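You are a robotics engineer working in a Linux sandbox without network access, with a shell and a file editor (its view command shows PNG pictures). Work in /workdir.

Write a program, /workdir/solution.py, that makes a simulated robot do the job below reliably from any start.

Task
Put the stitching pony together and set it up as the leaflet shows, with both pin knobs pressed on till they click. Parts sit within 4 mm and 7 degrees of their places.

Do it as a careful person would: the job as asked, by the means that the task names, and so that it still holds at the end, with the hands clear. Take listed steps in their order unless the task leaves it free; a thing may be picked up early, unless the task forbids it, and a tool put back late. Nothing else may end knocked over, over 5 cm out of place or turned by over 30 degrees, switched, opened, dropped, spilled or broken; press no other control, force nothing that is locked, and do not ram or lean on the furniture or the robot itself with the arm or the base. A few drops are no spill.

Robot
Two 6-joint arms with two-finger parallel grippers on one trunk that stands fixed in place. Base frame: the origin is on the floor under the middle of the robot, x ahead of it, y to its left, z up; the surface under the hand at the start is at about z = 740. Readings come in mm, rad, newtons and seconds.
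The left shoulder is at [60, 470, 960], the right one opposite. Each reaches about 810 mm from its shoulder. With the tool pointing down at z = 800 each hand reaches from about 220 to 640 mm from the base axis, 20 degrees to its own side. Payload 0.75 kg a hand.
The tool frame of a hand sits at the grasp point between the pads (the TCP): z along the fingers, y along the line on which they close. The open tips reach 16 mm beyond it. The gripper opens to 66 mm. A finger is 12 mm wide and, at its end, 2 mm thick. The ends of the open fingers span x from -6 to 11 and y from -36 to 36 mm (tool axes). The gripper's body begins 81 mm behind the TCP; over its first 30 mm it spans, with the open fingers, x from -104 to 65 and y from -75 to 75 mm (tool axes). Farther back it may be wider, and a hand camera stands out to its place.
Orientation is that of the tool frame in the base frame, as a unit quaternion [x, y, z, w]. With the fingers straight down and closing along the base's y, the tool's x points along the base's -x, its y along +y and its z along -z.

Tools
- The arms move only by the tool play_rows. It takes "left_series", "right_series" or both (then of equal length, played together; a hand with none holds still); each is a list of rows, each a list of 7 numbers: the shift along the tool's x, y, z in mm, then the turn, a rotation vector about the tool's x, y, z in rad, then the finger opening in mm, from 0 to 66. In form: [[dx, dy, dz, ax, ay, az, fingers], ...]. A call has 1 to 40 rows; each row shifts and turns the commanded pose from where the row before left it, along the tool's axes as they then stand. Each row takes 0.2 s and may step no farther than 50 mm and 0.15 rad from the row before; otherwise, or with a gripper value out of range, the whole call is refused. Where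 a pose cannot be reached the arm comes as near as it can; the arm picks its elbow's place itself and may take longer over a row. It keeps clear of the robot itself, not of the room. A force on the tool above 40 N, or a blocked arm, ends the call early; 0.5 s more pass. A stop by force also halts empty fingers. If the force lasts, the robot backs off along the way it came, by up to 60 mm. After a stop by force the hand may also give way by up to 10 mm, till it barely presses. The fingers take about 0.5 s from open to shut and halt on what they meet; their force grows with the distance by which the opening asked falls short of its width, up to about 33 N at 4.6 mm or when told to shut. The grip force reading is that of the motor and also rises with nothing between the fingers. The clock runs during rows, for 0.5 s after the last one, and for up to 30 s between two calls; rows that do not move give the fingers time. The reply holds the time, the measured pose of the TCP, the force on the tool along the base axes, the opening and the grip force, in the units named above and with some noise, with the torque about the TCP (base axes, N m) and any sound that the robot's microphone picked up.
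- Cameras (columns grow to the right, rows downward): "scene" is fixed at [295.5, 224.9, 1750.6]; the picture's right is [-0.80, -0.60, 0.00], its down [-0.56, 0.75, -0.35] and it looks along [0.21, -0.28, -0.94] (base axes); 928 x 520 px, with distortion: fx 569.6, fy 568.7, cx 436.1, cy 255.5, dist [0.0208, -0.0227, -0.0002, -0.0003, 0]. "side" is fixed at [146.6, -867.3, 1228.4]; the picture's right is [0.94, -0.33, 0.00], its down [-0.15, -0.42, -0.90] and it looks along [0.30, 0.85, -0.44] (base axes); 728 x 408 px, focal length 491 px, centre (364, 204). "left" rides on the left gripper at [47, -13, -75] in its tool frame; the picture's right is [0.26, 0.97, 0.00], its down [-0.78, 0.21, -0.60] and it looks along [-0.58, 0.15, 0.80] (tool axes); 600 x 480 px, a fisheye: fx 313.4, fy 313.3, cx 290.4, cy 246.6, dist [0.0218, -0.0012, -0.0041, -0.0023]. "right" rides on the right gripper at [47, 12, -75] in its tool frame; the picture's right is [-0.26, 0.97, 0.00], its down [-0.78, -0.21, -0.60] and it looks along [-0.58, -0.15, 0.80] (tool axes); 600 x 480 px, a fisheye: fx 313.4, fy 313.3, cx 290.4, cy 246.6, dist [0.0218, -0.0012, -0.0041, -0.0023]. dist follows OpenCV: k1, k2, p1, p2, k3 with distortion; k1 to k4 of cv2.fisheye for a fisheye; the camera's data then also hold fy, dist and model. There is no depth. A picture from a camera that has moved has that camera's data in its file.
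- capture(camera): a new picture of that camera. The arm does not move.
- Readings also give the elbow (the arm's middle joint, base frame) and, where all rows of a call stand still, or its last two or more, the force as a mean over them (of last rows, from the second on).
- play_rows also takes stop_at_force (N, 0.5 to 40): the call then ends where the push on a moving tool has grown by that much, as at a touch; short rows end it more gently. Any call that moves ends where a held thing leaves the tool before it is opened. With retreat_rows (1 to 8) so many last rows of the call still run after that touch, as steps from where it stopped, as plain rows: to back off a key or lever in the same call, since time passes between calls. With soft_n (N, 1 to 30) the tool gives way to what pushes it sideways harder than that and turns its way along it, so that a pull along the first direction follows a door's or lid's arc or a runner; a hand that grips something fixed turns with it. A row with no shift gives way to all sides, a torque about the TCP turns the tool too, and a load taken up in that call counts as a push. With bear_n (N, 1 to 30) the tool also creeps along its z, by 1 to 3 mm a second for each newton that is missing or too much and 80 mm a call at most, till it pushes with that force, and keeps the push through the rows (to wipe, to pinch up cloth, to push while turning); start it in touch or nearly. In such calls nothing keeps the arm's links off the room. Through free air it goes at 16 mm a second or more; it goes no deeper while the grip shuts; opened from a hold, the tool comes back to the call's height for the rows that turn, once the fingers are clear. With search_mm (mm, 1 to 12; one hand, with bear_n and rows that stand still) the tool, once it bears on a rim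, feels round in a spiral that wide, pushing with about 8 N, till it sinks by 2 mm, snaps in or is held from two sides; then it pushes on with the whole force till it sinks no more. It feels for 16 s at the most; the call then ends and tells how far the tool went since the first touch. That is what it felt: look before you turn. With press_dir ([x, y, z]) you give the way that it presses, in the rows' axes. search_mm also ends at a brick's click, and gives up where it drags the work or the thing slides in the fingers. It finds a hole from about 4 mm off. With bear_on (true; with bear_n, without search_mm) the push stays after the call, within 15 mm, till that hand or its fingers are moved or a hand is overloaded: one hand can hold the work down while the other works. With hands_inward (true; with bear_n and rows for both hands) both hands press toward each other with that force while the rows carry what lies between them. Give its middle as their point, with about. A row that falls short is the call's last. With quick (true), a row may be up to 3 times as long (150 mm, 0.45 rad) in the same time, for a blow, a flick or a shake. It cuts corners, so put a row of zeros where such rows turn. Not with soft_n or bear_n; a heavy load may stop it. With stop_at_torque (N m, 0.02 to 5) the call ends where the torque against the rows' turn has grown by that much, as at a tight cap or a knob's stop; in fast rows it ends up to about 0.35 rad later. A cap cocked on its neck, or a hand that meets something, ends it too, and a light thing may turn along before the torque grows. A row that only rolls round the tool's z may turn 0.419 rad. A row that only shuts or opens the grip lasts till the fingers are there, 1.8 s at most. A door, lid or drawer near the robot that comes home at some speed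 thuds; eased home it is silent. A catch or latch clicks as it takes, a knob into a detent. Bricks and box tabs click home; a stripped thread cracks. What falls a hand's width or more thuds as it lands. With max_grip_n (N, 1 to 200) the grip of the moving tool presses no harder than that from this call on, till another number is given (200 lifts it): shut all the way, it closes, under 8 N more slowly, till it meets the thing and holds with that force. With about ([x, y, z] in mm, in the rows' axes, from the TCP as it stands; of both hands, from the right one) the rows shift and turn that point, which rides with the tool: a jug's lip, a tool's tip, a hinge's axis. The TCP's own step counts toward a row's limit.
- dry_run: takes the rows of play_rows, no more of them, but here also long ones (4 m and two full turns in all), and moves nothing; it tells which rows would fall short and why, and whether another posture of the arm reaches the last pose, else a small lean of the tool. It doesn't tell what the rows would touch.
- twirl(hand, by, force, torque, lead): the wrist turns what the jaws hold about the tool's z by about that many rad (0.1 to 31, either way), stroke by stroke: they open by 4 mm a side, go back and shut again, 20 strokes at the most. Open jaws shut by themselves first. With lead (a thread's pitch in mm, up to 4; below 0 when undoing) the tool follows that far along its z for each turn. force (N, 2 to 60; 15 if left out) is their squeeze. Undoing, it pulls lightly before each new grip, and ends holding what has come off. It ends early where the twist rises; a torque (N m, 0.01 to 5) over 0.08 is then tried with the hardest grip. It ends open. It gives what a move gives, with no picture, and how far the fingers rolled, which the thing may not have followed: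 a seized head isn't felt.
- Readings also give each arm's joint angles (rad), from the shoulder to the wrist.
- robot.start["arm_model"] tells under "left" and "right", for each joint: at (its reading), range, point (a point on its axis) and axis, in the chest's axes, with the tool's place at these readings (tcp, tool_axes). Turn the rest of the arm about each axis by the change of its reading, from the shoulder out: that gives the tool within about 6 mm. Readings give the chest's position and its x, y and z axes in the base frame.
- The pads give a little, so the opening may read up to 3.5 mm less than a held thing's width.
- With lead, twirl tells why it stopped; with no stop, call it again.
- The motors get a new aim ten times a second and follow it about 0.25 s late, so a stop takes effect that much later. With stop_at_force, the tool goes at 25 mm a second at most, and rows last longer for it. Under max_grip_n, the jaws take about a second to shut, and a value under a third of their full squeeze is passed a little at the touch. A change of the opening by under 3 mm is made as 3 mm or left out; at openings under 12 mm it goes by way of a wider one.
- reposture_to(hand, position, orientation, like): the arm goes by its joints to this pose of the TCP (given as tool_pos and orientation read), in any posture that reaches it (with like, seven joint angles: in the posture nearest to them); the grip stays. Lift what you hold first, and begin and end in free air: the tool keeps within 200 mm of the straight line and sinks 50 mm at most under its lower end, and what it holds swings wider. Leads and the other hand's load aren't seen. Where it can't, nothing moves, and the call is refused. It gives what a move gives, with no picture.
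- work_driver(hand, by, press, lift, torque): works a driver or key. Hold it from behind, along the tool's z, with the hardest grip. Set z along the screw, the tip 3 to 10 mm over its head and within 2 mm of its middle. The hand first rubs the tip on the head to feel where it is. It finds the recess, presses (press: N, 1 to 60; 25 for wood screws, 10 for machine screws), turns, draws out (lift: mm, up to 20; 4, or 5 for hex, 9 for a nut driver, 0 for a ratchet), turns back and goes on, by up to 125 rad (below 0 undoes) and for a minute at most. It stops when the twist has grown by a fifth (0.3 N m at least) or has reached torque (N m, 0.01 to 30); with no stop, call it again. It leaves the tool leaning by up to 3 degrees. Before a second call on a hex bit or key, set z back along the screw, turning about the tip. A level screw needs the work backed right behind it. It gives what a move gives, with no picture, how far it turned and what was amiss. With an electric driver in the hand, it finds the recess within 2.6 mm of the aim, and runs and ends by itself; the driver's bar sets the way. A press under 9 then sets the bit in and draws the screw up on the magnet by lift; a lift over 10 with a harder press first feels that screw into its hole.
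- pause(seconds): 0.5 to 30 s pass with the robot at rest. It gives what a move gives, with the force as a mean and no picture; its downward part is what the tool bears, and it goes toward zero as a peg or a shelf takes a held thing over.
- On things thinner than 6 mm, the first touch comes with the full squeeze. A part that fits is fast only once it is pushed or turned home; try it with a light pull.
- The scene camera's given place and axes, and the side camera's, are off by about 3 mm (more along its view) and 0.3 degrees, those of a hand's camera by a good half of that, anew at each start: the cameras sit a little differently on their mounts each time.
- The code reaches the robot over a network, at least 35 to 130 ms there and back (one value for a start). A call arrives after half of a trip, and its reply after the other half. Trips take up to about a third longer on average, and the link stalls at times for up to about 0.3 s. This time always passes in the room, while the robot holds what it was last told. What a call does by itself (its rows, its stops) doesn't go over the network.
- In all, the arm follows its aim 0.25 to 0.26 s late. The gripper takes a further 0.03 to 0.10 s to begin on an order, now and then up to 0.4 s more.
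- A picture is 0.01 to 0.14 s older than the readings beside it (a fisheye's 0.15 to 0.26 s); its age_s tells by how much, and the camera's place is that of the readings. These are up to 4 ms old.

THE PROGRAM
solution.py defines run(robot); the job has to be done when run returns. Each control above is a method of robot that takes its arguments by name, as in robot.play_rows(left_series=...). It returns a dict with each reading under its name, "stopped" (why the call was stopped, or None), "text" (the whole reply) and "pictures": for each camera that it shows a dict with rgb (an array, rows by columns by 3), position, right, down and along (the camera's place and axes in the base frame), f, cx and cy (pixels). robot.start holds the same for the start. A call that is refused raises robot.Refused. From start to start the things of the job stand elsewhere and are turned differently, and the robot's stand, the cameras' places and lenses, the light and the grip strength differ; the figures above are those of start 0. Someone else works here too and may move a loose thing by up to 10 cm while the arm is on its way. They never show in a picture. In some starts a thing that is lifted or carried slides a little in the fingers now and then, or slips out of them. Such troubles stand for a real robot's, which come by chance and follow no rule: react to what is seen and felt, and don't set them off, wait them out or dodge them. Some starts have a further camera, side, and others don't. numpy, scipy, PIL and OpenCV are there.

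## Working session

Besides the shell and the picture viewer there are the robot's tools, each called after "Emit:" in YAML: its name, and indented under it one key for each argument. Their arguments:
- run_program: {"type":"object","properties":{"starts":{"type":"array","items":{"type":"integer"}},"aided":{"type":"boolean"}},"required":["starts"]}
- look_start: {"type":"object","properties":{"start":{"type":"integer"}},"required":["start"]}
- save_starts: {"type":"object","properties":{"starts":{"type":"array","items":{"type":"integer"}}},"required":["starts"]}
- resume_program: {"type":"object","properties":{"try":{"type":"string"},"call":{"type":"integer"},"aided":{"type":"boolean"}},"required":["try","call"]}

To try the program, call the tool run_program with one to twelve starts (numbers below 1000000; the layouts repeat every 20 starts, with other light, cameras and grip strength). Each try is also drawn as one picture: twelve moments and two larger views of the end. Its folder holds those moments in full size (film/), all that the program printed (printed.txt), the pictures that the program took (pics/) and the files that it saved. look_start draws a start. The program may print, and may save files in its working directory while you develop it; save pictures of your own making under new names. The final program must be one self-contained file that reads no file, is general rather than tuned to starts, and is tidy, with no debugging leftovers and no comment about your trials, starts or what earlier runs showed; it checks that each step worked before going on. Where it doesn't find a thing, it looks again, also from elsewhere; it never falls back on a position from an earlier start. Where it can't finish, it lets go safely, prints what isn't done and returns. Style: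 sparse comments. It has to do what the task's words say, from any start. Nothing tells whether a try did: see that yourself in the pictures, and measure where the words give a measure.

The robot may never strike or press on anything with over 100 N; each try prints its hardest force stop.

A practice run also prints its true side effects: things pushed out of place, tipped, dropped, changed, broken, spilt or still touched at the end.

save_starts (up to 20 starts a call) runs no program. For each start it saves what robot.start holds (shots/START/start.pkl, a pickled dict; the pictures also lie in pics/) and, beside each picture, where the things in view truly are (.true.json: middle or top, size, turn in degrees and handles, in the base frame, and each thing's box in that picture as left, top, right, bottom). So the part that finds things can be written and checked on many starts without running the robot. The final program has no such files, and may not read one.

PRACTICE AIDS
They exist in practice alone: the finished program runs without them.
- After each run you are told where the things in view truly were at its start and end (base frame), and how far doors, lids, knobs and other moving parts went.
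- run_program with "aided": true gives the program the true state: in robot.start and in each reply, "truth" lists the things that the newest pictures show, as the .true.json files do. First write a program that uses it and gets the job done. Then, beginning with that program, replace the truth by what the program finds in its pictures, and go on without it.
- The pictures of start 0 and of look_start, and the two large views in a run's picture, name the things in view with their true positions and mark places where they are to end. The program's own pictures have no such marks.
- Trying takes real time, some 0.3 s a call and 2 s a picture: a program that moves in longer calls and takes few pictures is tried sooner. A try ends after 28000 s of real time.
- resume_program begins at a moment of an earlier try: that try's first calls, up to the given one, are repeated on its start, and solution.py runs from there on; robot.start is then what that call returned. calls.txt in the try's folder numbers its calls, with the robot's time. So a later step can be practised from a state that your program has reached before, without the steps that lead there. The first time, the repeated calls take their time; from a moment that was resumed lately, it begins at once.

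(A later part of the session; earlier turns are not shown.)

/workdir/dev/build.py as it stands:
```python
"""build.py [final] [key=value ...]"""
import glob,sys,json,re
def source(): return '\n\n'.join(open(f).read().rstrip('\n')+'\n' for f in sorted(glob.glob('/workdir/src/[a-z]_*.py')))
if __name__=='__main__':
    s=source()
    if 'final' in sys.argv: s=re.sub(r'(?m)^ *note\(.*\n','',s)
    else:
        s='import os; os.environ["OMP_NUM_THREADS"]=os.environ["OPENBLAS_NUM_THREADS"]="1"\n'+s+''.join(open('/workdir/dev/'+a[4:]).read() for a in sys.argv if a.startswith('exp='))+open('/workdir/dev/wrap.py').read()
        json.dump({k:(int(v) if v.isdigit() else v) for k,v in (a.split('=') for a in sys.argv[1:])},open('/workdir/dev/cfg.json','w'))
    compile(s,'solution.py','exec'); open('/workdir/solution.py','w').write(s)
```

Emit:
run_program:
  starts: [146,147,148,149,150,151,152,153]

```text
start 146: the program ran to its end; ended at 1863 s after 1397 calls; force stops 0; side effects: none; picture: runs/052_start146/film.png
truly, at the start (base frame, mm): stitching pony base middle [535.0, 155.0, 761.0], turned -90.0 degrees; spacer block middle [643.0, 286.0, 781.0], turned -45.0 degrees; pony jaw middle [475.0, 441.0, 766.0], turned 86.0 degrees; leather jaw cover middle [583.0, -228.0, 751.0], turned 21.0 degrees; pony jaw middle [307.0, 349.0, 754.0], turned 98.0 degrees; leather jaw cover middle [628.0, -32.0, 751.0], turned -140.0 degrees; draw bar middle [324.0, -66.0, 747.0], turned 75.0 degrees; leather washer middle [659.0, 114.0, 757.0], turned -125.0 degrees; wedge middle [363.0, 449.0, 768.0], turned -44.0 degrees; reel pin middle [380.0, 312.0, 785.0], turned -90.0 degrees; thread reel middle [649.0, -208.0, 764.0], turned 157.0 degrees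; reel pin middle [380.0, 266.0, 785.0], turned -90.0 degrees; thread reel middle [662.0, 196.0, 764.0], turned -106.0 degrees; needle case middle [423.0, 221.0, 771.0], turned -144.0 degrees; beeswax block middle [471.0, -39.0, 752.0], turned 114.0 degrees; pin knob middle [419.0, -115.0, 749.0], turned 165.0 degrees
truly, at the end (base frame, mm): stitching pony base middle [536.0, 155.0, 761.0], turned -90.0 degrees; spacer block middle [536.0, 155.0, 811.0], turned -90.0 degrees; pony jaw middle [535.0, 173.0, 838.0], turned 90.0 degrees; leather jaw cover middle [535.0, 146.0, 913.0], turned 90.0 degrees; pony jaw middle [536.0, 137.0, 838.0], turned -90.0 degrees; leather jaw cover middle [535.0, 165.0, 913.0], turned 90.0 degrees; draw bar middle [536.0, 154.0, 817.0], turned -89.0 degrees; leather washer middle [535.0, 194.0, 817.0], turned -90.0 degrees; wedge middle [534.0, 208.0, 822.0], turned 90.0 degrees; thread reel middle [508.0, 283.0, 788.0], turned 144.0 degrees; thread reel middle [564.0, 283.0, 788.0], turned -120.0 degrees; needle case middle [562.0, 29.0, 780.0], turned -66.0 degrees; beeswax block middle [510.0, 29.0, 769.0], turned 89.0 degrees; pin knob middle [564.0, 283.0, 825.0], turned 157.0 degrees; pin knob middle [508.0, 283.0, 825.0], turned -14.0 degrees; green mailer front wall middle [350.0, -500.0, 741.0], turned to 0.0 degrees (shut 90.0, open 0.0)
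truly, parts that move: green mailer front wall turns from 90 (shut) to 0 (open) degrees: 0 at the start, 0 to 0 on the way, 0 at the end
The stitching pony is set up.

start 147: the program ran to its end; ended at 1891 s after 1419 calls; force stops 0; side effects: none; picture: runs/052_start147/film.png
truly, at the start (base frame, mm): stitching pony base middle [485.0, -95.0, 761.0], turned -90.0 degrees; spacer block middle [631.0, 185.0, 781.0], turned -38.0 degrees; pony jaw middle [624.0, -44.0, 771.0], turned 176.0 degrees; leather jaw cover middle [347.0, -297.0, 751.0], turned 48.0 degrees; pony jaw middle [517.0, 223.0, 754.0], turned 124.0 degrees; leather jaw cover middle [317.0, -419.0, 751.0], turned -40.0 degrees; draw bar middle [267.0, -258.0, 747.0], turned 99.0 degrees; leather washer middle [365.0, 54.0, 757.0], turned 117.0 degrees; wedge middle [357.0, -97.0, 768.0], turned -85.0 degrees; reel pin middle [294.0, 66.0, 785.0], turned -92.0 degrees; thread reel middle [612.0, -443.0, 764.0], turned -175.0 degrees; reel pin middle [292.0, 20.0, 785.0], turned -92.0 degrees; thread reel middle [477.0, -385.0, 764.0], turned 174.0 degrees; needle case middle [294.0, 164.0, 771.0], turned -128.0 degrees; beeswax block middle [354.0, -167.0, 752.0], turned 102.0 degrees; pin knob middle [608.0, -88.0, 749.0], turned -133.0 degrees
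truly, at the end (base frame, mm): stitching pony base middle [482.0, -95.0, 761.0], turned -90.0 degrees; spacer block middle [482.0, -95.0, 811.0], turned -90.0 degrees; pony jaw middle [482.0, -112.0, 838.0], turned -90.0 degrees; leather jaw cover middle [482.0, -104.0, 913.0], turned -90.0 degrees; pony jaw middle [482.0, -76.0, 838.0], turned 90.0 degrees; leather jaw cover middle [482.0, -84.0, 913.0], turned -90.0 degrees; draw bar middle [482.0, -95.0, 817.0], turned -90.0 degrees; leather washer middle [481.0, -56.0, 817.0], turned -90.0 degrees; wedge middle [482.0, -40.0, 823.0], turned -90.0 degrees; thread reel middle [455.0, 34.0, 788.0], turned -79.0 degrees; thread reel middle [511.0, 33.0, 788.0], turned 32.0 degrees; needle case middle [509.0, -221.0, 780.0], turned 147.0 degrees; beeswax block middle [456.0, -220.0, 769.0], turned -90.0 degrees; pin knob middle [455.0, 34.0, 825.0], turned 93.0 degrees; pin knob middle [511.0, 33.0, 825.0], turned -118.0 degrees; green mailer left front ear middle [301.0, -639.0, 741.0], turned to -0.0 degrees (shut 90.0, open 0.0)
truly, parts that move: green mailer left front ear turns from 90 (shut) to 0 (open) degrees: -0 at the start, -0 to -0 on the way, -0 at the end
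The stitching pony is set up.

start 148: the program ran to its end; ended at 1690 s after 1299 calls; force stops 0; side effects: none; picture: runs/052_start148/film.png
truly, at the start (base frame, mm): stitching pony base middle [485.0, 5.0, 761.0], turned -90.0 degrees; spacer block middle [317.0, 230.0, 781.0], turned -42.0 degrees; pony jaw middle [609.0, 139.0, 758.0], turned 92.0 degrees; leather jaw cover middle [392.0, 14.0, 751.0], turned -1.0 degrees; pony jaw middle [510.0, 330.0, 758.0], turned -90.0 degrees; leather jaw cover middle [681.0, -269.0, 751.0], turned -110.0 degrees; draw bar middle [297.0, -153.0, 747.0], turned -112.0 degrees; leather washer middle [387.0, -60.0, 757.0], turned 21.0 degrees; wedge middle [634.0, -93.0, 768.0], turned -40.0 degrees; reel pin middle [303.0, 133.0, 785.0], turned -87.0 degrees; thread reel middle [526.0, -251.0, 764.0], turned -174.0 degrees; reel pin middle [306.0, 87.0, 785.0], turned -87.0 degrees; thread reel middle [403.0, -283.0, 764.0], turned -154.0 degrees; needle case middle [584.0, -8.0, 771.0], turned 163.0 degrees; beeswax block middle [529.0, -327.0, 752.0], turned -172.0 degrees; pin knob middle [607.0, -165.0, 749.0], turned 135.0 degrees
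truly, at the end (base frame, mm): stitching pony base middle [483.0, 6.0, 761.0], turned -89.0 degrees; spacer block middle [483.0, 6.0, 811.0], turned 91.0 degrees; pony jaw middle [483.0, -12.0, 838.0], turned -89.0 degrees; leather jaw cover middle [483.0, 16.0, 913.0], turned -89.0 degrees; pony jaw middle [483.0, 23.0, 838.0], turned 91.0 degrees; leather jaw cover middle [483.0, -4.0, 913.0], turned -89.0 degrees; draw bar middle [483.0, 4.0, 817.0], turned -90.0 degrees; leather washer middle [484.0, 43.0, 817.0], turned -89.0 degrees; wedge middle [484.0, 58.0, 822.0], turned -88.0 degrees; thread reel middle [453.0, 134.0, 788.0], turned 128.0 degrees; thread reel middle [510.0, 134.0, 788.0], turned 133.0 degrees; needle case middle [512.0, -120.0, 780.0], turned 158.0 degrees; beeswax block middle [458.0, -121.0, 769.0], turned 91.0 degrees; pin knob middle [509.0, 134.0, 825.0], turned -28.0 degrees; pin knob middle [453.0, 134.0, 825.0], turned -32.0 degrees; green mailer left front ear middle [301.0, -539.0, 741.0], turned to -0.0 degrees (shut 90.0, open 0.0)
truly, parts that move: green mailer left front ear turns from 90 (shut) to 0 (open) degrees: -0 at the start, -0 to -0 on the way, -0 at the end
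The stitching pony is set up.

start 149: the program ran to its end; ended at 2288 s after 1647 calls; force stops 0; side effects: none; picture: runs/052_start149/film.png
truly, at the start (base frame, mm): stitching pony base middle [506.0, 71.0, 761.0], turned -89.0 degrees; spacer block middle [349.0, 268.0, 781.0], turned 73.0 degrees; pony jaw middle [629.0, 118.0, 754.0], turned 89.0 degrees; leather jaw cover middle [704.0, -326.0, 751.0], turned 169.0 degrees; pony jaw middle [713.0, 348.0, 754.0], turned -145.0 degrees; leather jaw cover middle [625.0, -194.0, 751.0], turned 153.0 degrees; draw bar middle [357.0, -268.0, 747.0], turned 101.0 degrees; leather washer middle [546.0, -232.0, 757.0], turned -7.0 degrees; wedge middle [450.0, -178.0, 768.0], turned -176.0 degrees; reel pin middle [373.0, 146.0, 785.0], turned -87.0 degrees; thread reel middle [464.0, -233.0, 764.0], turned 81.0 degrees; reel pin middle [375.0, 100.0, 785.0], turned -87.0 degrees; thread reel middle [554.0, -150.0, 764.0], turned 78.0 degrees; needle case middle [311.0, 189.0, 771.0], turned 169.0 degrees; beeswax block middle [623.0, -89.0, 752.0], turned 47.0 degrees; pin knob middle [677.0, -170.0, 749.0], turned -49.0 degrees
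truly, at the end (base frame, mm): stitching pony base middle [509.0, 72.0, 761.0], turned -89.0 degrees; spacer block middle [509.0, 73.0, 811.0], turned 91.0 degrees; pony jaw middle [508.0, 90.0, 838.0], turned 91.0 degrees; leather jaw cover middle [509.0, 62.0, 913.0], turned -89.0 degrees; pony jaw middle [509.0, 54.0, 838.0], turned -89.0 degrees; leather jaw cover middle [508.0, 82.0, 913.0], turned 91.0 degrees; draw bar middle [509.0, 70.0, 817.0], turned -90.0 degrees; leather washer middle [509.0, 110.0, 817.0], turned -89.0 degrees; wedge middle [509.0, 125.0, 822.0], turned 92.0 degrees; thread reel middle [478.0, 199.0, 788.0], turned -71.0 degrees; thread reel middle [534.0, 201.0, 788.0], turned 145.0 degrees; needle case middle [539.0, -53.0, 780.0], turned -153.0 degrees; beeswax block middle [486.0, -54.0, 769.0], turned 91.0 degrees; pin knob middle [533.0, 201.0, 825.0], turned -150.0 degrees; pin knob middle [478.0, 199.0, 825.0], turned -180.0 degrees; green mailer left front ear middle [351.0, -489.0, 741.0], turned to -0.0 degrees (shut 90.0, open 0.0)
truly, parts that move: green mailer left front ear turns from 90 (shut) to 0 (open) degrees: -0 at the start, -0 to -0 on the way, -0 at the end
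The stitching pony is set up.

start 150: the program ran to its end; ended at 1761 s after 1302 calls; force stops 0; side effects: none; picture: runs/052_start150/film.png
truly, at the start (base frame, mm): stitching pony base middle [600.0, 55.0, 761.0], turned 84.0 degrees; spacer block middle [362.0, 341.0, 781.0], turned 69.0 degrees; pony jaw middle [765.0, 346.0, 754.0], turned 65.0 degrees; leather jaw cover middle [599.0, -157.0, 751.0], turned -3.0 degrees; pony jaw middle [543.0, 394.0, 749.0], turned -168.0 degrees; leather jaw cover middle [323.0, -174.0, 751.0], turned 170.0 degrees; draw bar middle [384.0, -183.0, 747.0], turned -88.0 degrees; leather washer middle [472.0, 180.0, 757.0], turned -1.0 degrees; wedge middle [467.0, -244.0, 768.0], turned -51.0 degrees; reel pin middle [372.0, 252.0, 785.0], turned -93.0 degrees; thread reel middle [637.0, -279.0, 764.0], turned -158.0 degrees; reel pin middle [370.0, 206.0, 785.0], turned -93.0 degrees; thread reel middle [456.0, -66.0, 764.0], turned -113.0 degrees; needle case middle [351.0, -59.0, 771.0], turned 120.0 degrees; beeswax block middle [394.0, 15.0, 752.0], turned -36.0 degrees; pin knob middle [500.0, -201.0, 749.0], turned -76.0 degrees
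truly, at the end (base frame, mm): stitching pony base middle [557.0, 47.0, 761.0], turned 85.0 degrees; spacer block middle [557.0, 47.0, 811.0], turned -95.0 degrees; pony jaw middle [556.0, 29.0, 838.0], turned -95.0 degrees; leather jaw cover middle [557.0, 57.0, 913.0], turned 85.0 degrees; pony jaw middle [559.0, 65.0, 838.0], turned 85.0 degrees; leather jaw cover middle [556.0, 38.0, 913.0], turned 85.0 degrees; draw bar middle [557.0, 48.0, 817.0], turned 86.0 degrees; leather washer middle [554.0, 9.0, 817.0], turned 85.0 degrees; wedge middle [553.0, -7.0, 822.0], turned 87.0 degrees; thread reel middle [575.0, -83.0, 788.0], turned -114.0 degrees; thread reel middle [519.0, -78.0, 788.0], turned -23.0 degrees; needle case middle [541.0, 175.0, 780.0], turned 39.0 degrees; beeswax block middle [594.0, 170.0, 769.0], turned -94.0 degrees; pin knob middle [519.0, -78.0, 825.0], turned -47.0 degrees; pin knob middle [575.0, -82.0, 825.0], turned 176.0 degrees; green mailer left front ear middle [351.0, -489.0, 741.0], turned to -0.0 degrees (shut 90.0, open 0.0)
truly, parts that move: green mailer left front ear turns from 90 (shut) to 0 (open) degrees: -0 at the start, -0 to -0 on the way, -0 at the end
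The stitching pony is set up.

start 151: the program ran to its end; ended at 1717 s after 1308 calls; force stops 0; side effects: none; picture: runs/052_start151/film.png
truly, at the start (base frame, mm): stitching pony base middle [476.0, 23.0, 761.0], turned -85.0 degrees; spacer block middle [328.0, 271.0, 781.0], turned -88.0 degrees; pony jaw middle [581.0, 419.0, 753.0], turned -50.0 degrees; leather jaw cover middle [599.0, -56.0, 751.0], turned -100.0 degrees; pony jaw middle [360.0, 314.0, 749.0], turned 6.0 degrees; leather jaw cover middle [435.0, -197.0, 751.0], turned -35.0 degrees; draw bar middle [345.0, -210.0, 747.0], turned -105.0 degrees; leather washer middle [420.0, -262.0, 757.0], turned -93.0 degrees; wedge middle [279.0, 252.0, 768.0], turned 97.0 degrees; reel pin middle [335.0, 157.0, 785.0], turned -99.0 degrees; thread reel middle [702.0, -263.0, 764.0], turned 121.0 degrees; reel pin middle [327.0, 112.0, 785.0], turned -99.0 degrees; thread reel middle [575.0, -202.0, 764.0], turned -148.0 degrees; needle case middle [306.0, -64.0, 771.0], turned 89.0 degrees; beeswax block middle [601.0, 91.0, 752.0], turned -23.0 degrees; pin knob middle [475.0, -254.0, 749.0], turned -100.0 degrees
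truly, at the end (base frame, mm): stitching pony base middle [477.0, 27.0, 761.0], turned -85.0 degrees; spacer block middle [477.0, 28.0, 811.0], turned -85.0 degrees; pony jaw middle [475.0, 45.0, 838.0], turned 95.0 degrees; leather jaw cover middle [476.0, 37.0, 913.0], turned -85.0 degrees; pony jaw middle [478.0, 9.0, 838.0], turned -85.0 degrees; leather jaw cover middle [477.0, 17.0, 913.0], turned 95.0 degrees; draw bar middle [476.0, 26.0, 817.0], turned -86.0 degrees; leather washer middle [474.0, 65.0, 817.0], turned -85.0 degrees; wedge middle [473.0, 80.0, 823.0], turned 95.0 degrees; thread reel middle [438.0, 153.0, 788.0], turned 112.0 degrees; thread reel middle [494.0, 157.0, 788.0], turned -178.0 degrees; needle case middle [515.0, -95.0, 780.0], turned -116.0 degrees; beeswax block middle [462.0, -100.0, 769.0], turned 95.0 degrees; pin knob middle [437.0, 153.0, 825.0], turned 179.0 degrees; pin knob middle [493.0, 157.0, 825.0], turned 171.0 degrees; green mailer left front ear middle [301.0, -539.0, 741.0], turned to -0.0 degrees (shut 90.0, open 0.0)
truly, parts that move: green mailer left front ear turns from 90 (shut) to 0 (open) degrees: -0 at the start, -0 to -0 on the way, -0 at the end
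The stitching pony is set up.

start 152: the program ran to its end; ended at 1810 s after 1395 calls; force stops 0; side effects: none; picture: runs/052_start152/film.png
truly, at the start (base frame, mm): stitching pony base middle [469.0, -9.0, 761.0], turned -85.0 degrees; spacer block middle [260.0, 315.0, 755.0], turned 10.0 degrees; pony jaw middle [604.0, 254.0, 824.0], turned -27.0 degrees; leather jaw cover middle [674.0, -283.0, 751.0], turned 151.0 degrees; pony jaw middle [619.0, 113.0, 824.0], turned -2.0 degrees; leather jaw cover middle [575.0, 6.0, 751.0], turned -174.0 degrees; draw bar middle [289.0, -156.0, 747.0], turned -83.0 degrees; leather washer middle [381.0, -263.0, 757.0], turned -134.0 degrees; wedge middle [286.0, 38.0, 768.0], turned -70.0 degrees; reel pin middle [356.0, 155.0, 785.0], turned -93.0 degrees; thread reel middle [527.0, -403.0, 764.0], turned 27.0 degrees; reel pin middle [354.0, 109.0, 785.0], turned -93.0 degrees; thread reel middle [604.0, -112.0, 764.0], turned 177.0 degrees; needle case middle [429.0, -211.0, 771.0], turned 122.0 degrees; beeswax block middle [531.0, -211.0, 752.0], turned -7.0 degrees; pin knob middle [262.0, -36.0, 749.0], turned -109.0 degrees
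truly, at the end (base frame, mm): stitching pony base middle [469.0, -8.0, 761.0], turned -85.0 degrees; spacer block middle [469.0, -8.0, 811.0], turned 95.0 degrees; pony jaw middle [471.0, -26.0, 838.0], turned -85.0 degrees; leather jaw cover middle [469.0, 1.0, 913.0], turned -85.0 degrees; pony jaw middle [468.0, 9.0, 838.0], turned 95.0 degrees; leather jaw cover middle [470.0, -18.0, 913.0], turned -85.0 degrees; draw bar middle [469.0, -10.0, 817.0], turned -86.0 degrees; leather washer middle [467.0, 29.0, 817.0], turned -85.0 degrees; wedge middle [466.0, 44.0, 822.0], turned -85.0 degrees; thread reel middle [429.0, 116.0, 788.0], turned -1.0 degrees; thread reel middle [486.0, 122.0, 788.0], turned 178.0 degrees; needle case middle [507.0, -132.0, 780.0], turned -151.0 degrees; beeswax block middle [455.0, -136.0, 769.0], turned 96.0 degrees; pin knob middle [486.0, 121.0, 825.0], turned -55.0 degrees; pin knob middle [430.0, 117.0, 825.0], turned -67.0 degrees; green mailer left front ear middle [301.0, -539.0, 741.0], turned to -0.0 degrees (shut 90.0, open 0.0)
truly, parts that move: green mailer left front ear turns from 90 (shut) to 0 (open) degrees: -0 at the start, -0 to -0 on the way, -0 at the end
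The stitching pony is set up.

start 153: the program ran to its end; ended at 1908 s after 1411 calls; force stops 0; side effects: none; picture: runs/052_start153/film.png
truly, at the start (base frame, mm): stitching pony base middle [485.0, 205.0, 761.0], turned -90.0 degrees; spacer block middle [336.0, 433.0, 781.0], turned -141.0 degrees; pony jaw middle [354.0, 531.0, 754.0], turned 36.0 degrees; leather jaw cover middle [609.0, 98.0, 751.0], turned -87.0 degrees; pony jaw middle [680.0, 149.0, 800.0], turned 169.0 degrees; leather jaw cover middle [605.0, -128.0, 751.0], turned 39.0 degrees; draw bar middle [336.0, -31.0, 747.0], turned 44.0 degrees; leather washer middle [594.0, -42.0, 757.0], turned 121.0 degrees; wedge middle [386.0, 304.0, 768.0], turned -81.0 degrees; reel pin middle [309.0, 329.0, 785.0], turned -92.0 degrees; thread reel middle [482.0, -102.0, 764.0], turned -77.0 degrees; reel pin middle [307.0, 283.0, 785.0], turned -92.0 degrees; thread reel middle [592.0, 296.0, 764.0], turned 83.0 degrees; needle case middle [570.0, 150.0, 771.0], turned -10.0 degrees; beeswax block middle [481.0, -39.0, 752.0], turned -60.0 degrees; pin knob middle [550.0, -174.0, 749.0], turned 43.0 degrees
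truly, at the end (base frame, mm): stitching pony base middle [485.0, 205.0, 761.0], turned -90.0 degrees; spacer block middle [485.0, 205.0, 811.0], turned 90.0 degrees; pony jaw middle [485.0, 187.0, 838.0], turned -90.0 degrees; leather jaw cover middle [485.0, 195.0, 913.0], turned -90.0 degrees; pony jaw middle [485.0, 223.0, 838.0], turned 90.0 degrees; leather jaw cover middle [485.0, 215.0, 913.0], turned 90.0 degrees; draw bar middle [485.0, 204.0, 817.0], turned -91.0 degrees; leather washer middle [485.0, 243.0, 817.0], turned 90.0 degrees; wedge middle [486.0, 258.0, 822.0], turned -89.0 degrees; reel pin middle [513.0, 333.0, 787.0], turned 124.0 degrees; thread reel middle [457.0, 333.0, 788.0], turned 3.0 degrees; thread reel middle [513.0, 333.0, 788.0], turned -144.0 degrees; needle case middle [512.0, 80.0, 780.0], turned 54.0 degrees; beeswax block middle [459.0, 80.0, 769.0], turned -90.0 degrees; pin knob middle [457.0, 333.0, 825.0], turned -105.0 degrees; pin knob middle [513.0, 333.0, 825.0], turned -63.0 degrees
truly, parts that move: green mailer right front ear turns from 90 (shut) to 0 (open) degrees: -0 at the start, -0 to -0 on the way, -0 at the end
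The stitching pony is set up.
```

```bash
cd /workdir; cmp solution.py dev/final_052.py.txt && echo same; ls runs/052_start149; head -5 runs/052_start149/calls.txt; for s in 146 147 148 149 150 151 152 153; do echo "$s: $(grep -o -i -E 'heard[^;]*|thud|slip[a-z]*|left the tool' runs/052_start$s/calls.txt | sort | uniq -c | tr '\n' ' ')"; done; ls runs/052_start149/film | tr '\n' ' '
```

```text
same
calls.txt
film
film.png
pics
printed.txt
solution.py
1 0.8 s reposture_to
2 1.5 s reposture_to
3 4.7 s play_rows
4 8.4 s play_rows
5 8.5 s capture
146: 
147: 
148: 
149: 
150: 
151: 
152: 
153: 
00_0s.png 01_109s.png 02_291s.png 03_466s.png 04_705s.png 05_936s.png 06_1191s.png 07_1460s.png 08_1740s.png 09_1961s.png 10_2168s.png 11_2288s.png 
```

Emit:
run_program:
  starts: [154,155,156,157,158,159,160,161]

```text
start 154: the program ran to its end; ended at 1772 s after 1395 calls; force stops 0; side effects: none; picture: runs/053_start154/film.png
truly, at the start (base frame, mm): stitching pony base middle [534.0, 66.0, 761.0], turned -91.0 degrees; spacer block middle [390.0, 369.0, 762.0], turned -96.0 degrees; pony jaw middle [447.0, 392.0, 774.0], turned 15.0 degrees; leather jaw cover middle [414.0, -138.0, 751.0], turned 32.0 degrees; pony jaw middle [343.0, 283.0, 754.0], turned 105.0 degrees; leather jaw cover middle [299.0, -151.0, 751.0], turned -154.0 degrees; draw bar middle [353.0, -151.0, 747.0], turned -92.0 degrees; leather washer middle [681.0, -141.0, 757.0], turned 106.0 degrees; wedge middle [500.0, -211.0, 768.0], turned 77.0 degrees; reel pin middle [388.0, 184.0, 785.0], turned -76.0 degrees; thread reel middle [622.0, -298.0, 764.0], turned -172.0 degrees; reel pin middle [399.0, 139.0, 785.0], turned -76.0 degrees; thread reel middle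 [559.0, -153.0, 764.0], turned -54.0 degrees; needle case middle [317.0, 70.0, 771.0], turned -4.0 degrees; beeswax block middle [424.0, -66.0, 752.0], turned -59.0 degrees; pin knob middle [632.0, 79.0, 749.0], turned -128.0 degrees
truly, at the end (base frame, mm): stitching pony base middle [536.0, 67.0, 761.0], turned -91.0 degrees; spacer block middle [535.0, 67.0, 811.0], turned 89.0 degrees; pony jaw middle [536.0, 85.0, 838.0], turned 89.0 degrees; leather jaw cover middle [536.0, 76.0, 913.0], turned -91.0 degrees; pony jaw middle [535.0, 49.0, 838.0], turned -91.0 degrees; leather jaw cover middle [535.0, 57.0, 913.0], turned 89.0 degrees; draw bar middle [536.0, 66.0, 817.0], turned -92.0 degrees; leather washer middle [537.0, 105.0, 817.0], turned 90.0 degrees; wedge middle [537.0, 120.0, 823.0], turned -89.0 degrees; thread reel middle [509.0, 195.0, 788.0], turned -33.0 degrees; thread reel middle [565.0, 194.0, 788.0], turned -69.0 degrees; needle case middle [561.0, -59.0, 780.0], turned 19.0 degrees; beeswax block middle [509.0, -59.0, 769.0], turned -91.0 degrees; pin knob middle [509.0, 195.0, 825.0], turned 149.0 degrees; pin knob middle [565.0, 194.0, 825.0], turned 107.0 degrees; green mailer left front ear middle [351.0, -489.0, 741.0], turned to -0.0 degrees (shut 90.0, open 0.0)
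truly, parts that move: green mailer left front ear turns from 90 (shut) to 0 (open) degrees: -0 at the start, -0 to -0 on the way, -0 at the end
The stitching pony is set up.

start 155: the program ran to its end; ended at 1677 s after 1266 calls; force stops 0; side effects: none; picture: runs/053_start155/film.png
truly, at the start (base frame, mm): stitching pony base middle [554.0, -9.0, 761.0], turned 88.0 degrees; spacer block middle [451.0, 86.0, 781.0], turned 168.0 degrees; pony jaw middle [427.0, 231.0, 767.0], turned 180.0 degrees; leather jaw cover middle [519.0, -229.0, 751.0], turned 66.0 degrees; pony jaw middle [468.0, 286.0, 754.0], turned -170.0 degrees; leather jaw cover middle [453.0, -40.0, 751.0], turned 175.0 degrees; draw bar middle [352.0, -312.0, 747.0], turned 70.0 degrees; leather washer middle [311.0, -89.0, 757.0], turned 9.0 degrees; wedge middle [436.0, -314.0, 768.0], turned -94.0 degrees; reel pin middle [368.0, 115.0, 785.0], turned -84.0 degrees; thread reel middle [377.0, -154.0, 764.0], turned -19.0 degrees; reel pin middle [373.0, 69.0, 785.0], turned -84.0 degrees; thread reel middle [751.0, -304.0, 764.0], turned 157.0 degrees; needle case middle [302.0, 182.0, 771.0], turned -159.0 degrees; beeswax block middle [509.0, -306.0, 752.0], turned -46.0 degrees; pin knob middle [647.0, -156.0, 749.0], turned -9.0 degrees
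truly, at the end (base frame, mm): stitching pony base middle [557.0, -10.0, 761.0], turned 88.0 degrees; spacer block middle [556.0, -10.0, 811.0], turned 88.0 degrees; pony jaw middle [557.0, 8.0, 838.0], turned 88.0 degrees; leather jaw cover middle [557.0, 0.0, 913.0], turned 88.0 degrees; pony jaw middle [556.0, -27.0, 838.0], turned -92.0 degrees; leather jaw cover middle [556.0, -19.0, 913.0], turned -92.0 degrees; draw bar middle [556.0, -8.0, 817.0], turned 87.0 degrees; leather washer middle [555.0, -48.0, 817.0], turned 88.0 degrees; wedge middle [554.0, -62.0, 822.0], turned 87.0 degrees; thread reel middle [581.0, -138.0, 788.0], turned 62.0 degrees; thread reel middle [525.0, -137.0, 788.0], turned -97.0 degrees; needle case middle [534.0, 117.0, 780.0], turned 81.0 degrees; beeswax block middle [587.0, 115.0, 769.0], turned -91.0 degrees; pin knob middle [525.0, -137.0, 825.0], turned -118.0 degrees; pin knob middle [581.0, -138.0, 825.0], turned -148.0 degrees; green mailer left front ear middle [351.0, -589.0, 741.0], turned to -0.0 degrees (shut 90.0, open 0.0)
truly, parts that move: green mailer left front ear turns from 90 (shut) to 0 (open) degrees: -0 at the start, -0 to -0 on the way, -0 at the end
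The stitching pony is set up.

start 156: the program ran to its end; ended at 1943 s after 1414 calls; force stops 0; side effects: none; picture: runs/053_start156/film.png
truly, at the start (base frame, mm): stitching pony base middle [592.0, 54.0, 761.0], turned -91.0 degrees; spacer block middle [359.0, 312.0, 762.0], turned -114.0 degrees; pony jaw middle [318.0, 223.0, 754.0], turned -102.0 degrees; leather jaw cover middle [417.0, -58.0, 751.0], turned -120.0 degrees; pony jaw middle [573.0, 433.0, 749.0], turned -94.0 degrees; leather jaw cover middle [482.0, -225.0, 751.0], turned 101.0 degrees; draw bar middle [335.0, -89.0, 747.0], turned 75.0 degrees; leather washer middle [491.0, -22.0, 757.0], turned 96.0 degrees; wedge middle [498.0, -166.0, 768.0], turned -82.0 degrees; reel pin middle [396.0, 194.0, 785.0], turned -89.0 degrees; thread reel middle [554.0, -189.0, 764.0], turned 90.0 degrees; reel pin middle [396.0, 148.0, 785.0], turned -89.0 degrees; thread reel middle [443.0, -166.0, 764.0], turned -32.0 degrees; needle case middle [496.0, 188.0, 771.0], turned -4.0 degrees; beeswax block middle [333.0, -239.0, 752.0], turned -60.0 degrees; pin knob middle [469.0, 137.0, 749.0], turned -141.0 degrees
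truly, at the end (base frame, mm): stitching pony base middle [594.0, 53.0, 761.0], turned -91.0 degrees; spacer block middle [595.0, 53.0, 811.0], turned 89.0 degrees; pony jaw middle [594.0, 35.0, 838.0], turned -91.0 degrees; leather jaw cover middle [594.0, 43.0, 913.0], turned -91.0 degrees; pony jaw middle [595.0, 71.0, 838.0], turned 89.0 degrees; leather jaw cover middle [595.0, 62.0, 913.0], turned -91.0 degrees; draw bar middle [594.0, 51.0, 817.0], turned -93.0 degrees; leather washer middle [597.0, 91.0, 817.0], turned 89.0 degrees; wedge middle [597.0, 105.0, 822.0], turned 89.0 degrees; thread reel middle [568.0, 180.0, 788.0], turned -31.0 degrees; thread reel middle [624.0, 180.0, 788.0], turned -52.0 degrees; needle case middle [619.0, -74.0, 780.0], turned -49.0 degrees; beeswax block middle [566.0, -73.0, 769.0], turned 89.0 degrees; pin knob middle [569.0, 181.0, 825.0], turned 83.0 degrees; pin knob middle [625.0, 180.0, 825.0], turned -41.0 degrees; green mailer left front ear middle [351.0, -489.0, 741.0], turned to -0.0 degrees (shut 90.0, open 0.0)
truly, parts that move: green mailer left front ear turns from 90 (shut) to 0 (open) degrees: -0 at the start, -0 to -0 on the way, -0 at the end
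The stitching pony is set up.

start 157: the program ran to its end; ended at 1628 s after 1042 calls; force stops 0; side effects: none; picture: runs/053_start157/film.png
truly, at the start (base frame, mm): stitching pony base middle [601.0, 87.0, 761.0], turned -88.0 degrees; spacer block middle [740.0, 359.0, 781.0], turned 40.0 degrees; pony jaw middle [497.0, 381.0, 754.0], turned 155.0 degrees; leather jaw cover middle [399.0, -243.0, 751.0], turned 7.0 degrees; pony jaw middle [634.0, 380.0, 824.0], turned 95.0 degrees; leather jaw cover middle [760.0, -293.0, 751.0], turned 167.0 degrees; draw bar middle [412.0, -89.0, 747.0], turned -85.0 degrees; leather washer middle [358.0, 87.0, 757.0], turned -117.0 degrees; wedge middle [508.0, -174.0, 768.0], turned 32.0 degrees; reel pin middle [456.0, 215.0, 785.0], turned -77.0 degrees; thread reel middle [490.0, -96.0, 764.0], turned -168.0 degrees; reel pin middle [466.0, 170.0, 785.0], turned -77.0 degrees; thread reel middle [621.0, -237.0, 764.0], turned 145.0 degrees; needle case middle [486.0, -5.0, 771.0], turned -88.0 degrees; beeswax block middle [638.0, -318.0, 752.0], turned -66.0 degrees; pin knob middle [455.0, -267.0, 749.0], turned -173.0 degrees
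truly, at the end (base frame, mm): stitching pony base middle [665.0, 64.0, 761.0], turned -89.0 degrees; spacer block middle [665.0, 64.0, 811.0], turned 91.0 degrees; pony jaw middle [550.0, 296.0, 831.0], turned -101.0 degrees; leather jaw cover middle [399.0, -243.0, 751.0], turned 7.0 degrees; pony jaw middle [666.0, 46.0, 838.0], turned -89.0 degrees; leather jaw cover middle [601.0, -423.0, 749.0], turned -94.0 degrees; draw bar middle [412.0, -89.0, 747.0], turned -85.0 degrees; leather washer middle [358.0, 87.0, 757.0], turned -117.0 degrees; wedge middle [508.0, -174.0, 768.0], turned 32.0 degrees; reel pin middle [456.0, 215.0, 785.0], turned -77.0 degrees; thread reel middle [490.0, -96.0, 764.0], turned -168.0 degrees; reel pin middle [466.0, 170.0, 785.0], turned -77.0 degrees; thread reel middle [540.0, -39.0, 764.0], turned 128.0 degrees; needle case middle [486.0, -5.0, 771.0], turned -88.0 degrees; beeswax block middle [638.0, -318.0, 752.0], turned -66.0 degrees; pin knob middle [455.0, -267.0, 749.0], turned -173.0 degrees
Giving up: no way to place the jaw
Not done: jaw, cover, cover, draw bar, washer, wedge, reel pin, reel pin, blue reel, gold reel, knob, knob, needle case, beeswax

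start 158: the program ran to its end; ended at 1912 s after 1379 calls; force stops 0; side effects: none; picture: runs/053_start158/film.png
truly, at the start (base frame, mm): stitching pony base middle [485.0, 5.0, 761.0], turned -90.0 degrees; spacer block middle [302.0, 229.0, 781.0], turned 65.0 degrees; pony jaw middle [581.0, 142.0, 762.0], turned 38.0 degrees; leather jaw cover middle [481.0, -187.0, 751.0], turned -90.0 degrees; pony jaw middle [482.0, 268.0, 766.0], turned 118.0 degrees; leather jaw cover middle [672.0, -286.0, 751.0], turned 130.0 degrees; draw bar middle [315.0, -159.0, 747.0], turned -83.0 degrees; leather washer middle [397.0, -92.0, 757.0], turned -1.0 degrees; wedge middle [382.0, -166.0, 768.0], turned 175.0 degrees; reel pin middle [323.0, 145.0, 785.0], turned -89.0 degrees; thread reel middle [524.0, -253.0, 764.0], turned 116.0 degrees; reel pin middle [324.0, 99.0, 785.0], turned -89.0 degrees; thread reel middle [392.0, 6.0, 764.0], turned 98.0 degrees; needle case middle [603.0, -148.0, 771.0], turned 68.0 degrees; beeswax block middle [592.0, -22.0, 752.0], turned 0.0 degrees; pin knob middle [607.0, -68.0, 749.0], turned 66.0 degrees
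truly, at the end (base frame, mm): stitching pony base middle [486.0, 6.0, 761.0], turned -90.0 degrees; spacer block middle [486.0, 6.0, 811.0], turned 90.0 degrees; pony jaw middle [486.0, -12.0, 838.0], turned -90.0 degrees; leather jaw cover middle [486.0, -5.0, 913.0], turned 90.0 degrees; pony jaw middle [486.0, 23.0, 838.0], turned 90.0 degrees; leather jaw cover middle [487.0, 15.0, 913.0], turned 90.0 degrees; draw bar middle [486.0, 4.0, 817.0], turned -92.0 degrees; leather washer middle [488.0, 43.0, 817.0], turned 90.0 degrees; wedge middle [488.0, 58.0, 822.0], turned 91.0 degrees; thread reel middle [458.0, 134.0, 788.0], turned 173.0 degrees; reel pin middle [458.0, 134.0, 787.0], turned -34.0 degrees; thread reel middle [515.0, 133.0, 788.0], turned -5.0 degrees; needle case middle [513.0, -120.0, 780.0], turned 105.0 degrees; beeswax block middle [460.0, -120.0, 769.0], turned -90.0 degrees; pin knob middle [514.0, 134.0, 825.0], turned 105.0 degrees; pin knob middle [458.0, 134.0, 825.0], turned 75.0 degrees
truly, parts that move: green mailer left front ear turns from 90 (shut) to 0 (open) degrees: -0 at the start, -0 to -0 on the way, -0 at the end
The stitching pony is set up.

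start 159: the program ran to its end; ended at 1608 s after 1224 calls; force stops 0; side effects: none; picture: runs/053_start159/film.png
truly, at the start (base frame, mm): stitching pony base middle [488.0, 68.0, 761.0], turned -90.0 degrees; spacer block middle [460.0, 452.0, 755.0], turned 60.0 degrees; pony jaw middle [464.0, 323.0, 831.0], turned -95.0 degrees; leather jaw cover middle [389.0, -131.0, 751.0], turned -91.0 degrees; pony jaw middle [642.0, 249.0, 802.0], turned -170.0 degrees; leather jaw cover middle [505.0, -172.0, 751.0], turned -56.0 degrees; draw bar middle [305.0, -74.0, 747.0], turned 86.0 degrees; leather washer middle [285.0, 264.0, 757.0], turned 65.0 degrees; wedge middle [278.0, 338.0, 768.0], turned 106.0 degrees; reel pin middle [322.0, 203.0, 785.0], turned -88.0 degrees; thread reel middle [567.0, -331.0, 764.0], turned -11.0 degrees; reel pin middle [323.0, 157.0, 785.0], turned -88.0 degrees; thread reel middle [689.0, -170.0, 764.0], turned -66.0 degrees; needle case middle [617.0, 160.0, 771.0], turned 17.0 degrees; beeswax block middle [599.0, -124.0, 752.0], turned 133.0 degrees; pin knob middle [379.0, -47.0, 749.0], turned 37.0 degrees
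truly, at the end (base frame, mm): stitching pony base middle [495.0, 68.0, 761.0], turned -89.0 degrees; spacer block middle [495.0, 68.0, 811.0], turned -89.0 degrees; pony jaw middle [495.0, 50.0, 838.0], turned -89.0 degrees; leather jaw cover middle [495.0, 58.0, 913.0], turned -89.0 degrees; pony jaw middle [495.0, 86.0, 838.0], turned 91.0 degrees; leather jaw cover middle [495.0, 78.0, 913.0], turned -89.0 degrees; draw bar middle [495.0, 66.0, 817.0], turned -89.0 degrees; leather washer middle [495.0, 106.0, 817.0], turned 91.0 degrees; wedge middle [494.0, 121.0, 822.0], turned 91.0 degrees; thread reel middle [465.0, 196.0, 788.0], turned -50.0 degrees; thread reel middle [521.0, 197.0, 788.0], turned 94.0 degrees; needle case middle [524.0, -57.0, 780.0], turned 1.0 degrees; beeswax block middle [471.0, -59.0, 769.0], turned 93.0 degrees; pin knob middle [465.0, 195.0, 825.0], turned -14.0 degrees; pin knob middle [521.0, 197.0, 825.0], turned 81.0 degrees; green mailer left front ear middle [301.0, -489.0, 741.0], turned to -0.0 degrees (shut 90.0, open 0.0)
truly, parts that move: green mailer left front ear turns from 90 (shut) to 0 (open) degrees: -0 at the start, -0 to -0 on the way, -0 at the end
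The stitching pony is set up.

start 160: the program ran to its end; ended at 1843 s after 1414 calls; force stops 0; side effects: none; picture: runs/053_start160/film.png
truly, at the start (base frame, mm): stitching pony base middle [535.0, -45.0, 761.0], turned -90.0 degrees; spacer block middle [531.0, 134.0, 777.0], turned -90.0 degrees; pony jaw middle [659.0, 63.0, 754.0], turned 113.0 degrees; leather jaw cover middle [644.0, -184.0, 751.0], turned -26.0 degrees; pony jaw middle [428.0, 203.0, 768.0], turned 91.0 degrees; leather jaw cover middle [663.0, -300.0, 751.0], turned -127.0 degrees; draw bar middle [362.0, -249.0, 747.0], turned -92.0 degrees; leather washer middle [600.0, -258.0, 757.0], turned -99.0 degrees; wedge middle [435.0, 63.0, 750.0], turned 66.0 degrees; reel pin middle [358.0, 89.0, 785.0], turned -97.0 degrees; thread reel middle [345.0, -429.0, 764.0], turned 180.0 degrees; reel pin middle [353.0, 44.0, 785.0], turned -97.0 degrees; thread reel middle [553.0, -346.0, 764.0], turned 63.0 degrees; needle case middle [411.0, -133.0, 771.0], turned 128.0 degrees; beeswax block middle [437.0, -196.0, 752.0], turned 84.0 degrees; pin knob middle [300.0, -152.0, 749.0], turned -7.0 degrees
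truly, at the end (base frame, mm): stitching pony base middle [536.0, -45.0, 761.0], turned -90.0 degrees; spacer block middle [536.0, -45.0, 811.0], turned -90.0 degrees; pony jaw middle [536.0, -63.0, 838.0], turned -90.0 degrees; leather jaw cover middle [536.0, -55.0, 913.0], turned 90.0 degrees; pony jaw middle [536.0, -27.0, 838.0], turned 90.0 degrees; leather jaw cover middle [536.0, -36.0, 913.0], turned -90.0 degrees; draw bar middle [536.0, -46.0, 817.0], turned -91.0 degrees; leather washer middle [536.0, -7.0, 817.0], turned -90.0 degrees; wedge middle [537.0, 8.0, 822.0], turned -89.0 degrees; thread reel middle [509.0, 84.0, 788.0], turned 53.0 degrees; thread reel middle [564.0, 83.0, 788.0], turned -58.0 degrees; needle case middle [562.0, -171.0, 780.0], turned 76.0 degrees; beeswax block middle [509.0, -171.0, 769.0], turned 90.0 degrees; pin knob middle [564.0, 83.0, 825.0], turned 78.0 degrees; pin knob middle [508.0, 83.0, 825.0], turned -164.0 degrees; green mailer left front ear middle [351.0, -589.0, 741.0], turned to -0.0 degrees (shut 90.0, open 0.0)
truly, parts that move: green mailer left front ear turns from 90 (shut) to 0 (open) degrees: -0 at the start, -0 to -0 on the way, -0 at the end
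The stitching pony is set up.

start 161: the program ran to its end; ended at 1603 s after 1237 calls; force stops 0; side effects: none; picture: runs/053_start161/film.png
truly, at the start (base frame, mm): stitching pony base middle [485.0, 5.0, 761.0], turned -90.0 degrees; spacer block middle [273.0, 44.0, 781.0], turned -3.0 degrees; pony jaw middle [257.0, 176.0, 754.0], turned 90.0 degrees; leather jaw cover middle [615.0, -276.0, 751.0], turned 101.0 degrees; pony jaw middle [663.0, 229.0, 749.0], turned -118.0 degrees; leather jaw cover middle [586.0, -133.0, 751.0], turned -119.0 degrees; draw bar middle [301.0, -147.0, 747.0], turned -75.0 degrees; leather washer middle [583.0, 32.0, 757.0], turned -40.0 degrees; wedge middle [392.0, 155.0, 768.0], turned 68.0 degrees; reel pin middle [330.0, 162.0, 785.0], turned -90.0 degrees; thread reel middle [576.0, -351.0, 764.0], turned -3.0 degrees; reel pin middle [330.0, 116.0, 785.0], turned -90.0 degrees; thread reel middle [536.0, -242.0, 764.0], turned 95.0 degrees; needle case middle [282.0, 298.0, 771.0], turned -78.0 degrees; beeswax block middle [392.0, 111.0, 752.0], turned 177.0 degrees; pin knob middle [517.0, -294.0, 749.0], turned 77.0 degrees
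truly, at the end (base frame, mm): stitching pony base middle [487.0, 7.0, 761.0], turned -90.0 degrees; spacer block middle [486.0, 7.0, 811.0], turned 90.0 degrees; pony jaw middle [487.0, -11.0, 838.0], turned -90.0 degrees; leather jaw cover middle [487.0, -3.0, 913.0], turned 90.0 degrees; pony jaw middle [487.0, 25.0, 838.0], turned 90.0 degrees; leather jaw cover middle [487.0, 16.0, 913.0], turned -90.0 degrees; draw bar middle [487.0, 5.0, 817.0], turned -90.0 degrees; leather washer middle [487.0, 45.0, 817.0], turned -90.0 degrees; wedge middle [487.0, 60.0, 822.0], turned 90.0 degrees; thread reel middle [458.0, 134.0, 788.0], turned 14.0 degrees; reel pin middle [458.0, 134.0, 787.0], turned -47.0 degrees; thread reel middle [515.0, 134.0, 788.0], turned -14.0 degrees; needle case middle [514.0, -119.0, 780.0], turned -20.0 degrees; beeswax block middle [461.0, -120.0, 769.0], turned -89.0 degrees; pin knob middle [458.0, 134.0, 825.0], turned 147.0 degrees; pin knob middle [514.0, 135.0, 825.0], turned 86.0 degrees
truly, parts that move: green mailer left front ear turns from 90 (shut) to 0 (open) degrees: -0 at the start, -0 to -0 on the way, -0 at the end; green mailer left outer wall turns from 90 (shut) to 0 (open) degrees: -0 at the start, -0 to -0 on the way, -0 at the end
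The stitching pony is set up.
```

View /workdir/runs/053_start157/film.png

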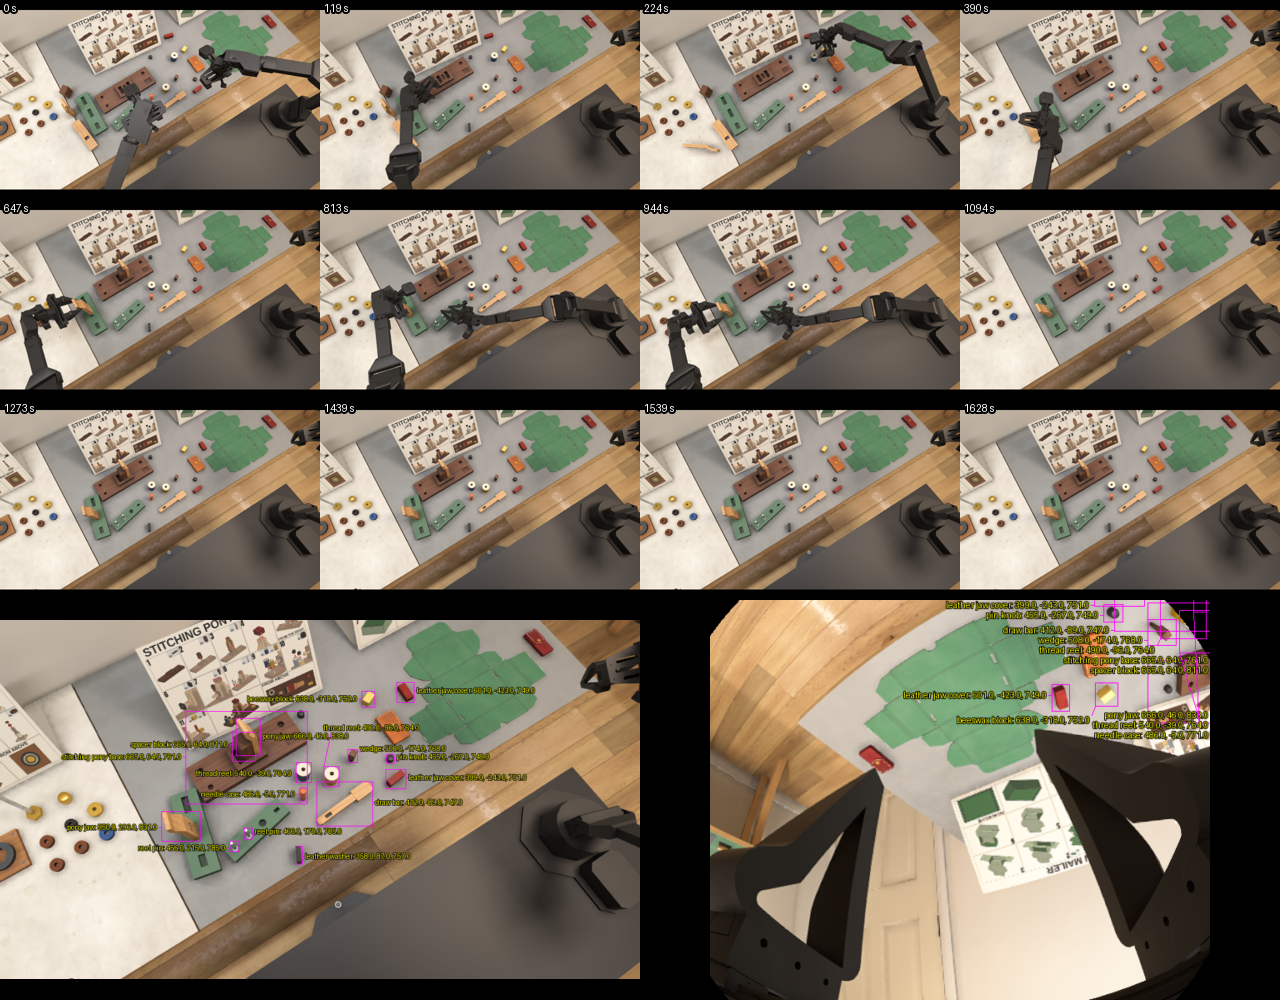

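```bash
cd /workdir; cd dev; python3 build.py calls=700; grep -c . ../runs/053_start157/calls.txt
```

```text
1042
```

Emit:
run_program:
  starts: [157]

```text
start 157: the program ran to its end; ended at 954 s after 719 calls; force stops 0; side effects: none; picture: runs/054_start157/film.png
truly, at the start (base frame, mm): stitching pony base middle [601.0, 87.0, 761.0], turned -88.0 degrees; spacer block middle [740.0, 359.0, 781.0], turned 40.0 degrees; pony jaw middle [497.0, 381.0, 754.0], turned 155.0 degrees; leather jaw cover middle [399.0, -243.0, 751.0], turned 7.0 degrees; pony jaw middle [634.0, 380.0, 824.0], turned 95.0 degrees; leather jaw cover middle [760.0, -293.0, 751.0], turned 167.0 degrees; draw bar middle [412.0, -89.0, 747.0], turned -85.0 degrees; leather washer middle [358.0, 87.0, 757.0], turned -117.0 degrees; wedge middle [508.0, -174.0, 768.0], turned 32.0 degrees; reel pin middle [456.0, 215.0, 785.0], turned -77.0 degrees; thread reel middle [490.0, -96.0, 764.0], turned -168.0 degrees; reel pin middle [466.0, 170.0, 785.0], turned -77.0 degrees; thread reel middle [621.0, -237.0, 764.0], turned 145.0 degrees; needle case middle [486.0, -5.0, 771.0], turned -88.0 degrees; beeswax block middle [638.0, -318.0, 752.0], turned -66.0 degrees; pin knob middle [455.0, -267.0, 749.0], turned -173.0 degrees
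truly, at the end (base frame, mm): stitching pony base middle [587.0, 75.0, 761.0], turned -94.0 degrees; spacer block middle [588.0, 75.0, 811.0], turned 86.0 degrees; pony jaw middle [586.0, 56.0, 838.0], turned -94.0 degrees; leather jaw cover middle [587.0, 64.0, 913.0], turned -94.0 degrees; pony jaw middle [589.0, 93.0, 838.0], turned 86.0 degrees; leather jaw cover middle [588.0, 85.0, 913.0], turned 86.0 degrees; draw bar middle [588.0, 74.0, 817.0], turned -94.0 degrees; leather washer middle [358.0, 87.0, 757.0], turned -117.0 degrees; wedge middle [508.0, -174.0, 768.0], turned 32.0 degrees; reel pin middle [456.0, 215.0, 785.0], turned -77.0 degrees; thread reel middle [490.0, -96.0, 764.0], turned -168.0 degrees; reel pin middle [466.0, 170.0, 785.0], turned -77.0 degrees; thread reel middle [411.0, 47.0, 764.0], turned 167.0 degrees; needle case middle [486.0, -5.0, 771.0], turned -88.0 degrees; beeswax block middle [638.0, -318.0, 752.0], turned -66.0 degrees; pin knob middle [455.0, -267.0, 749.0], turned -173.0 degrees
```

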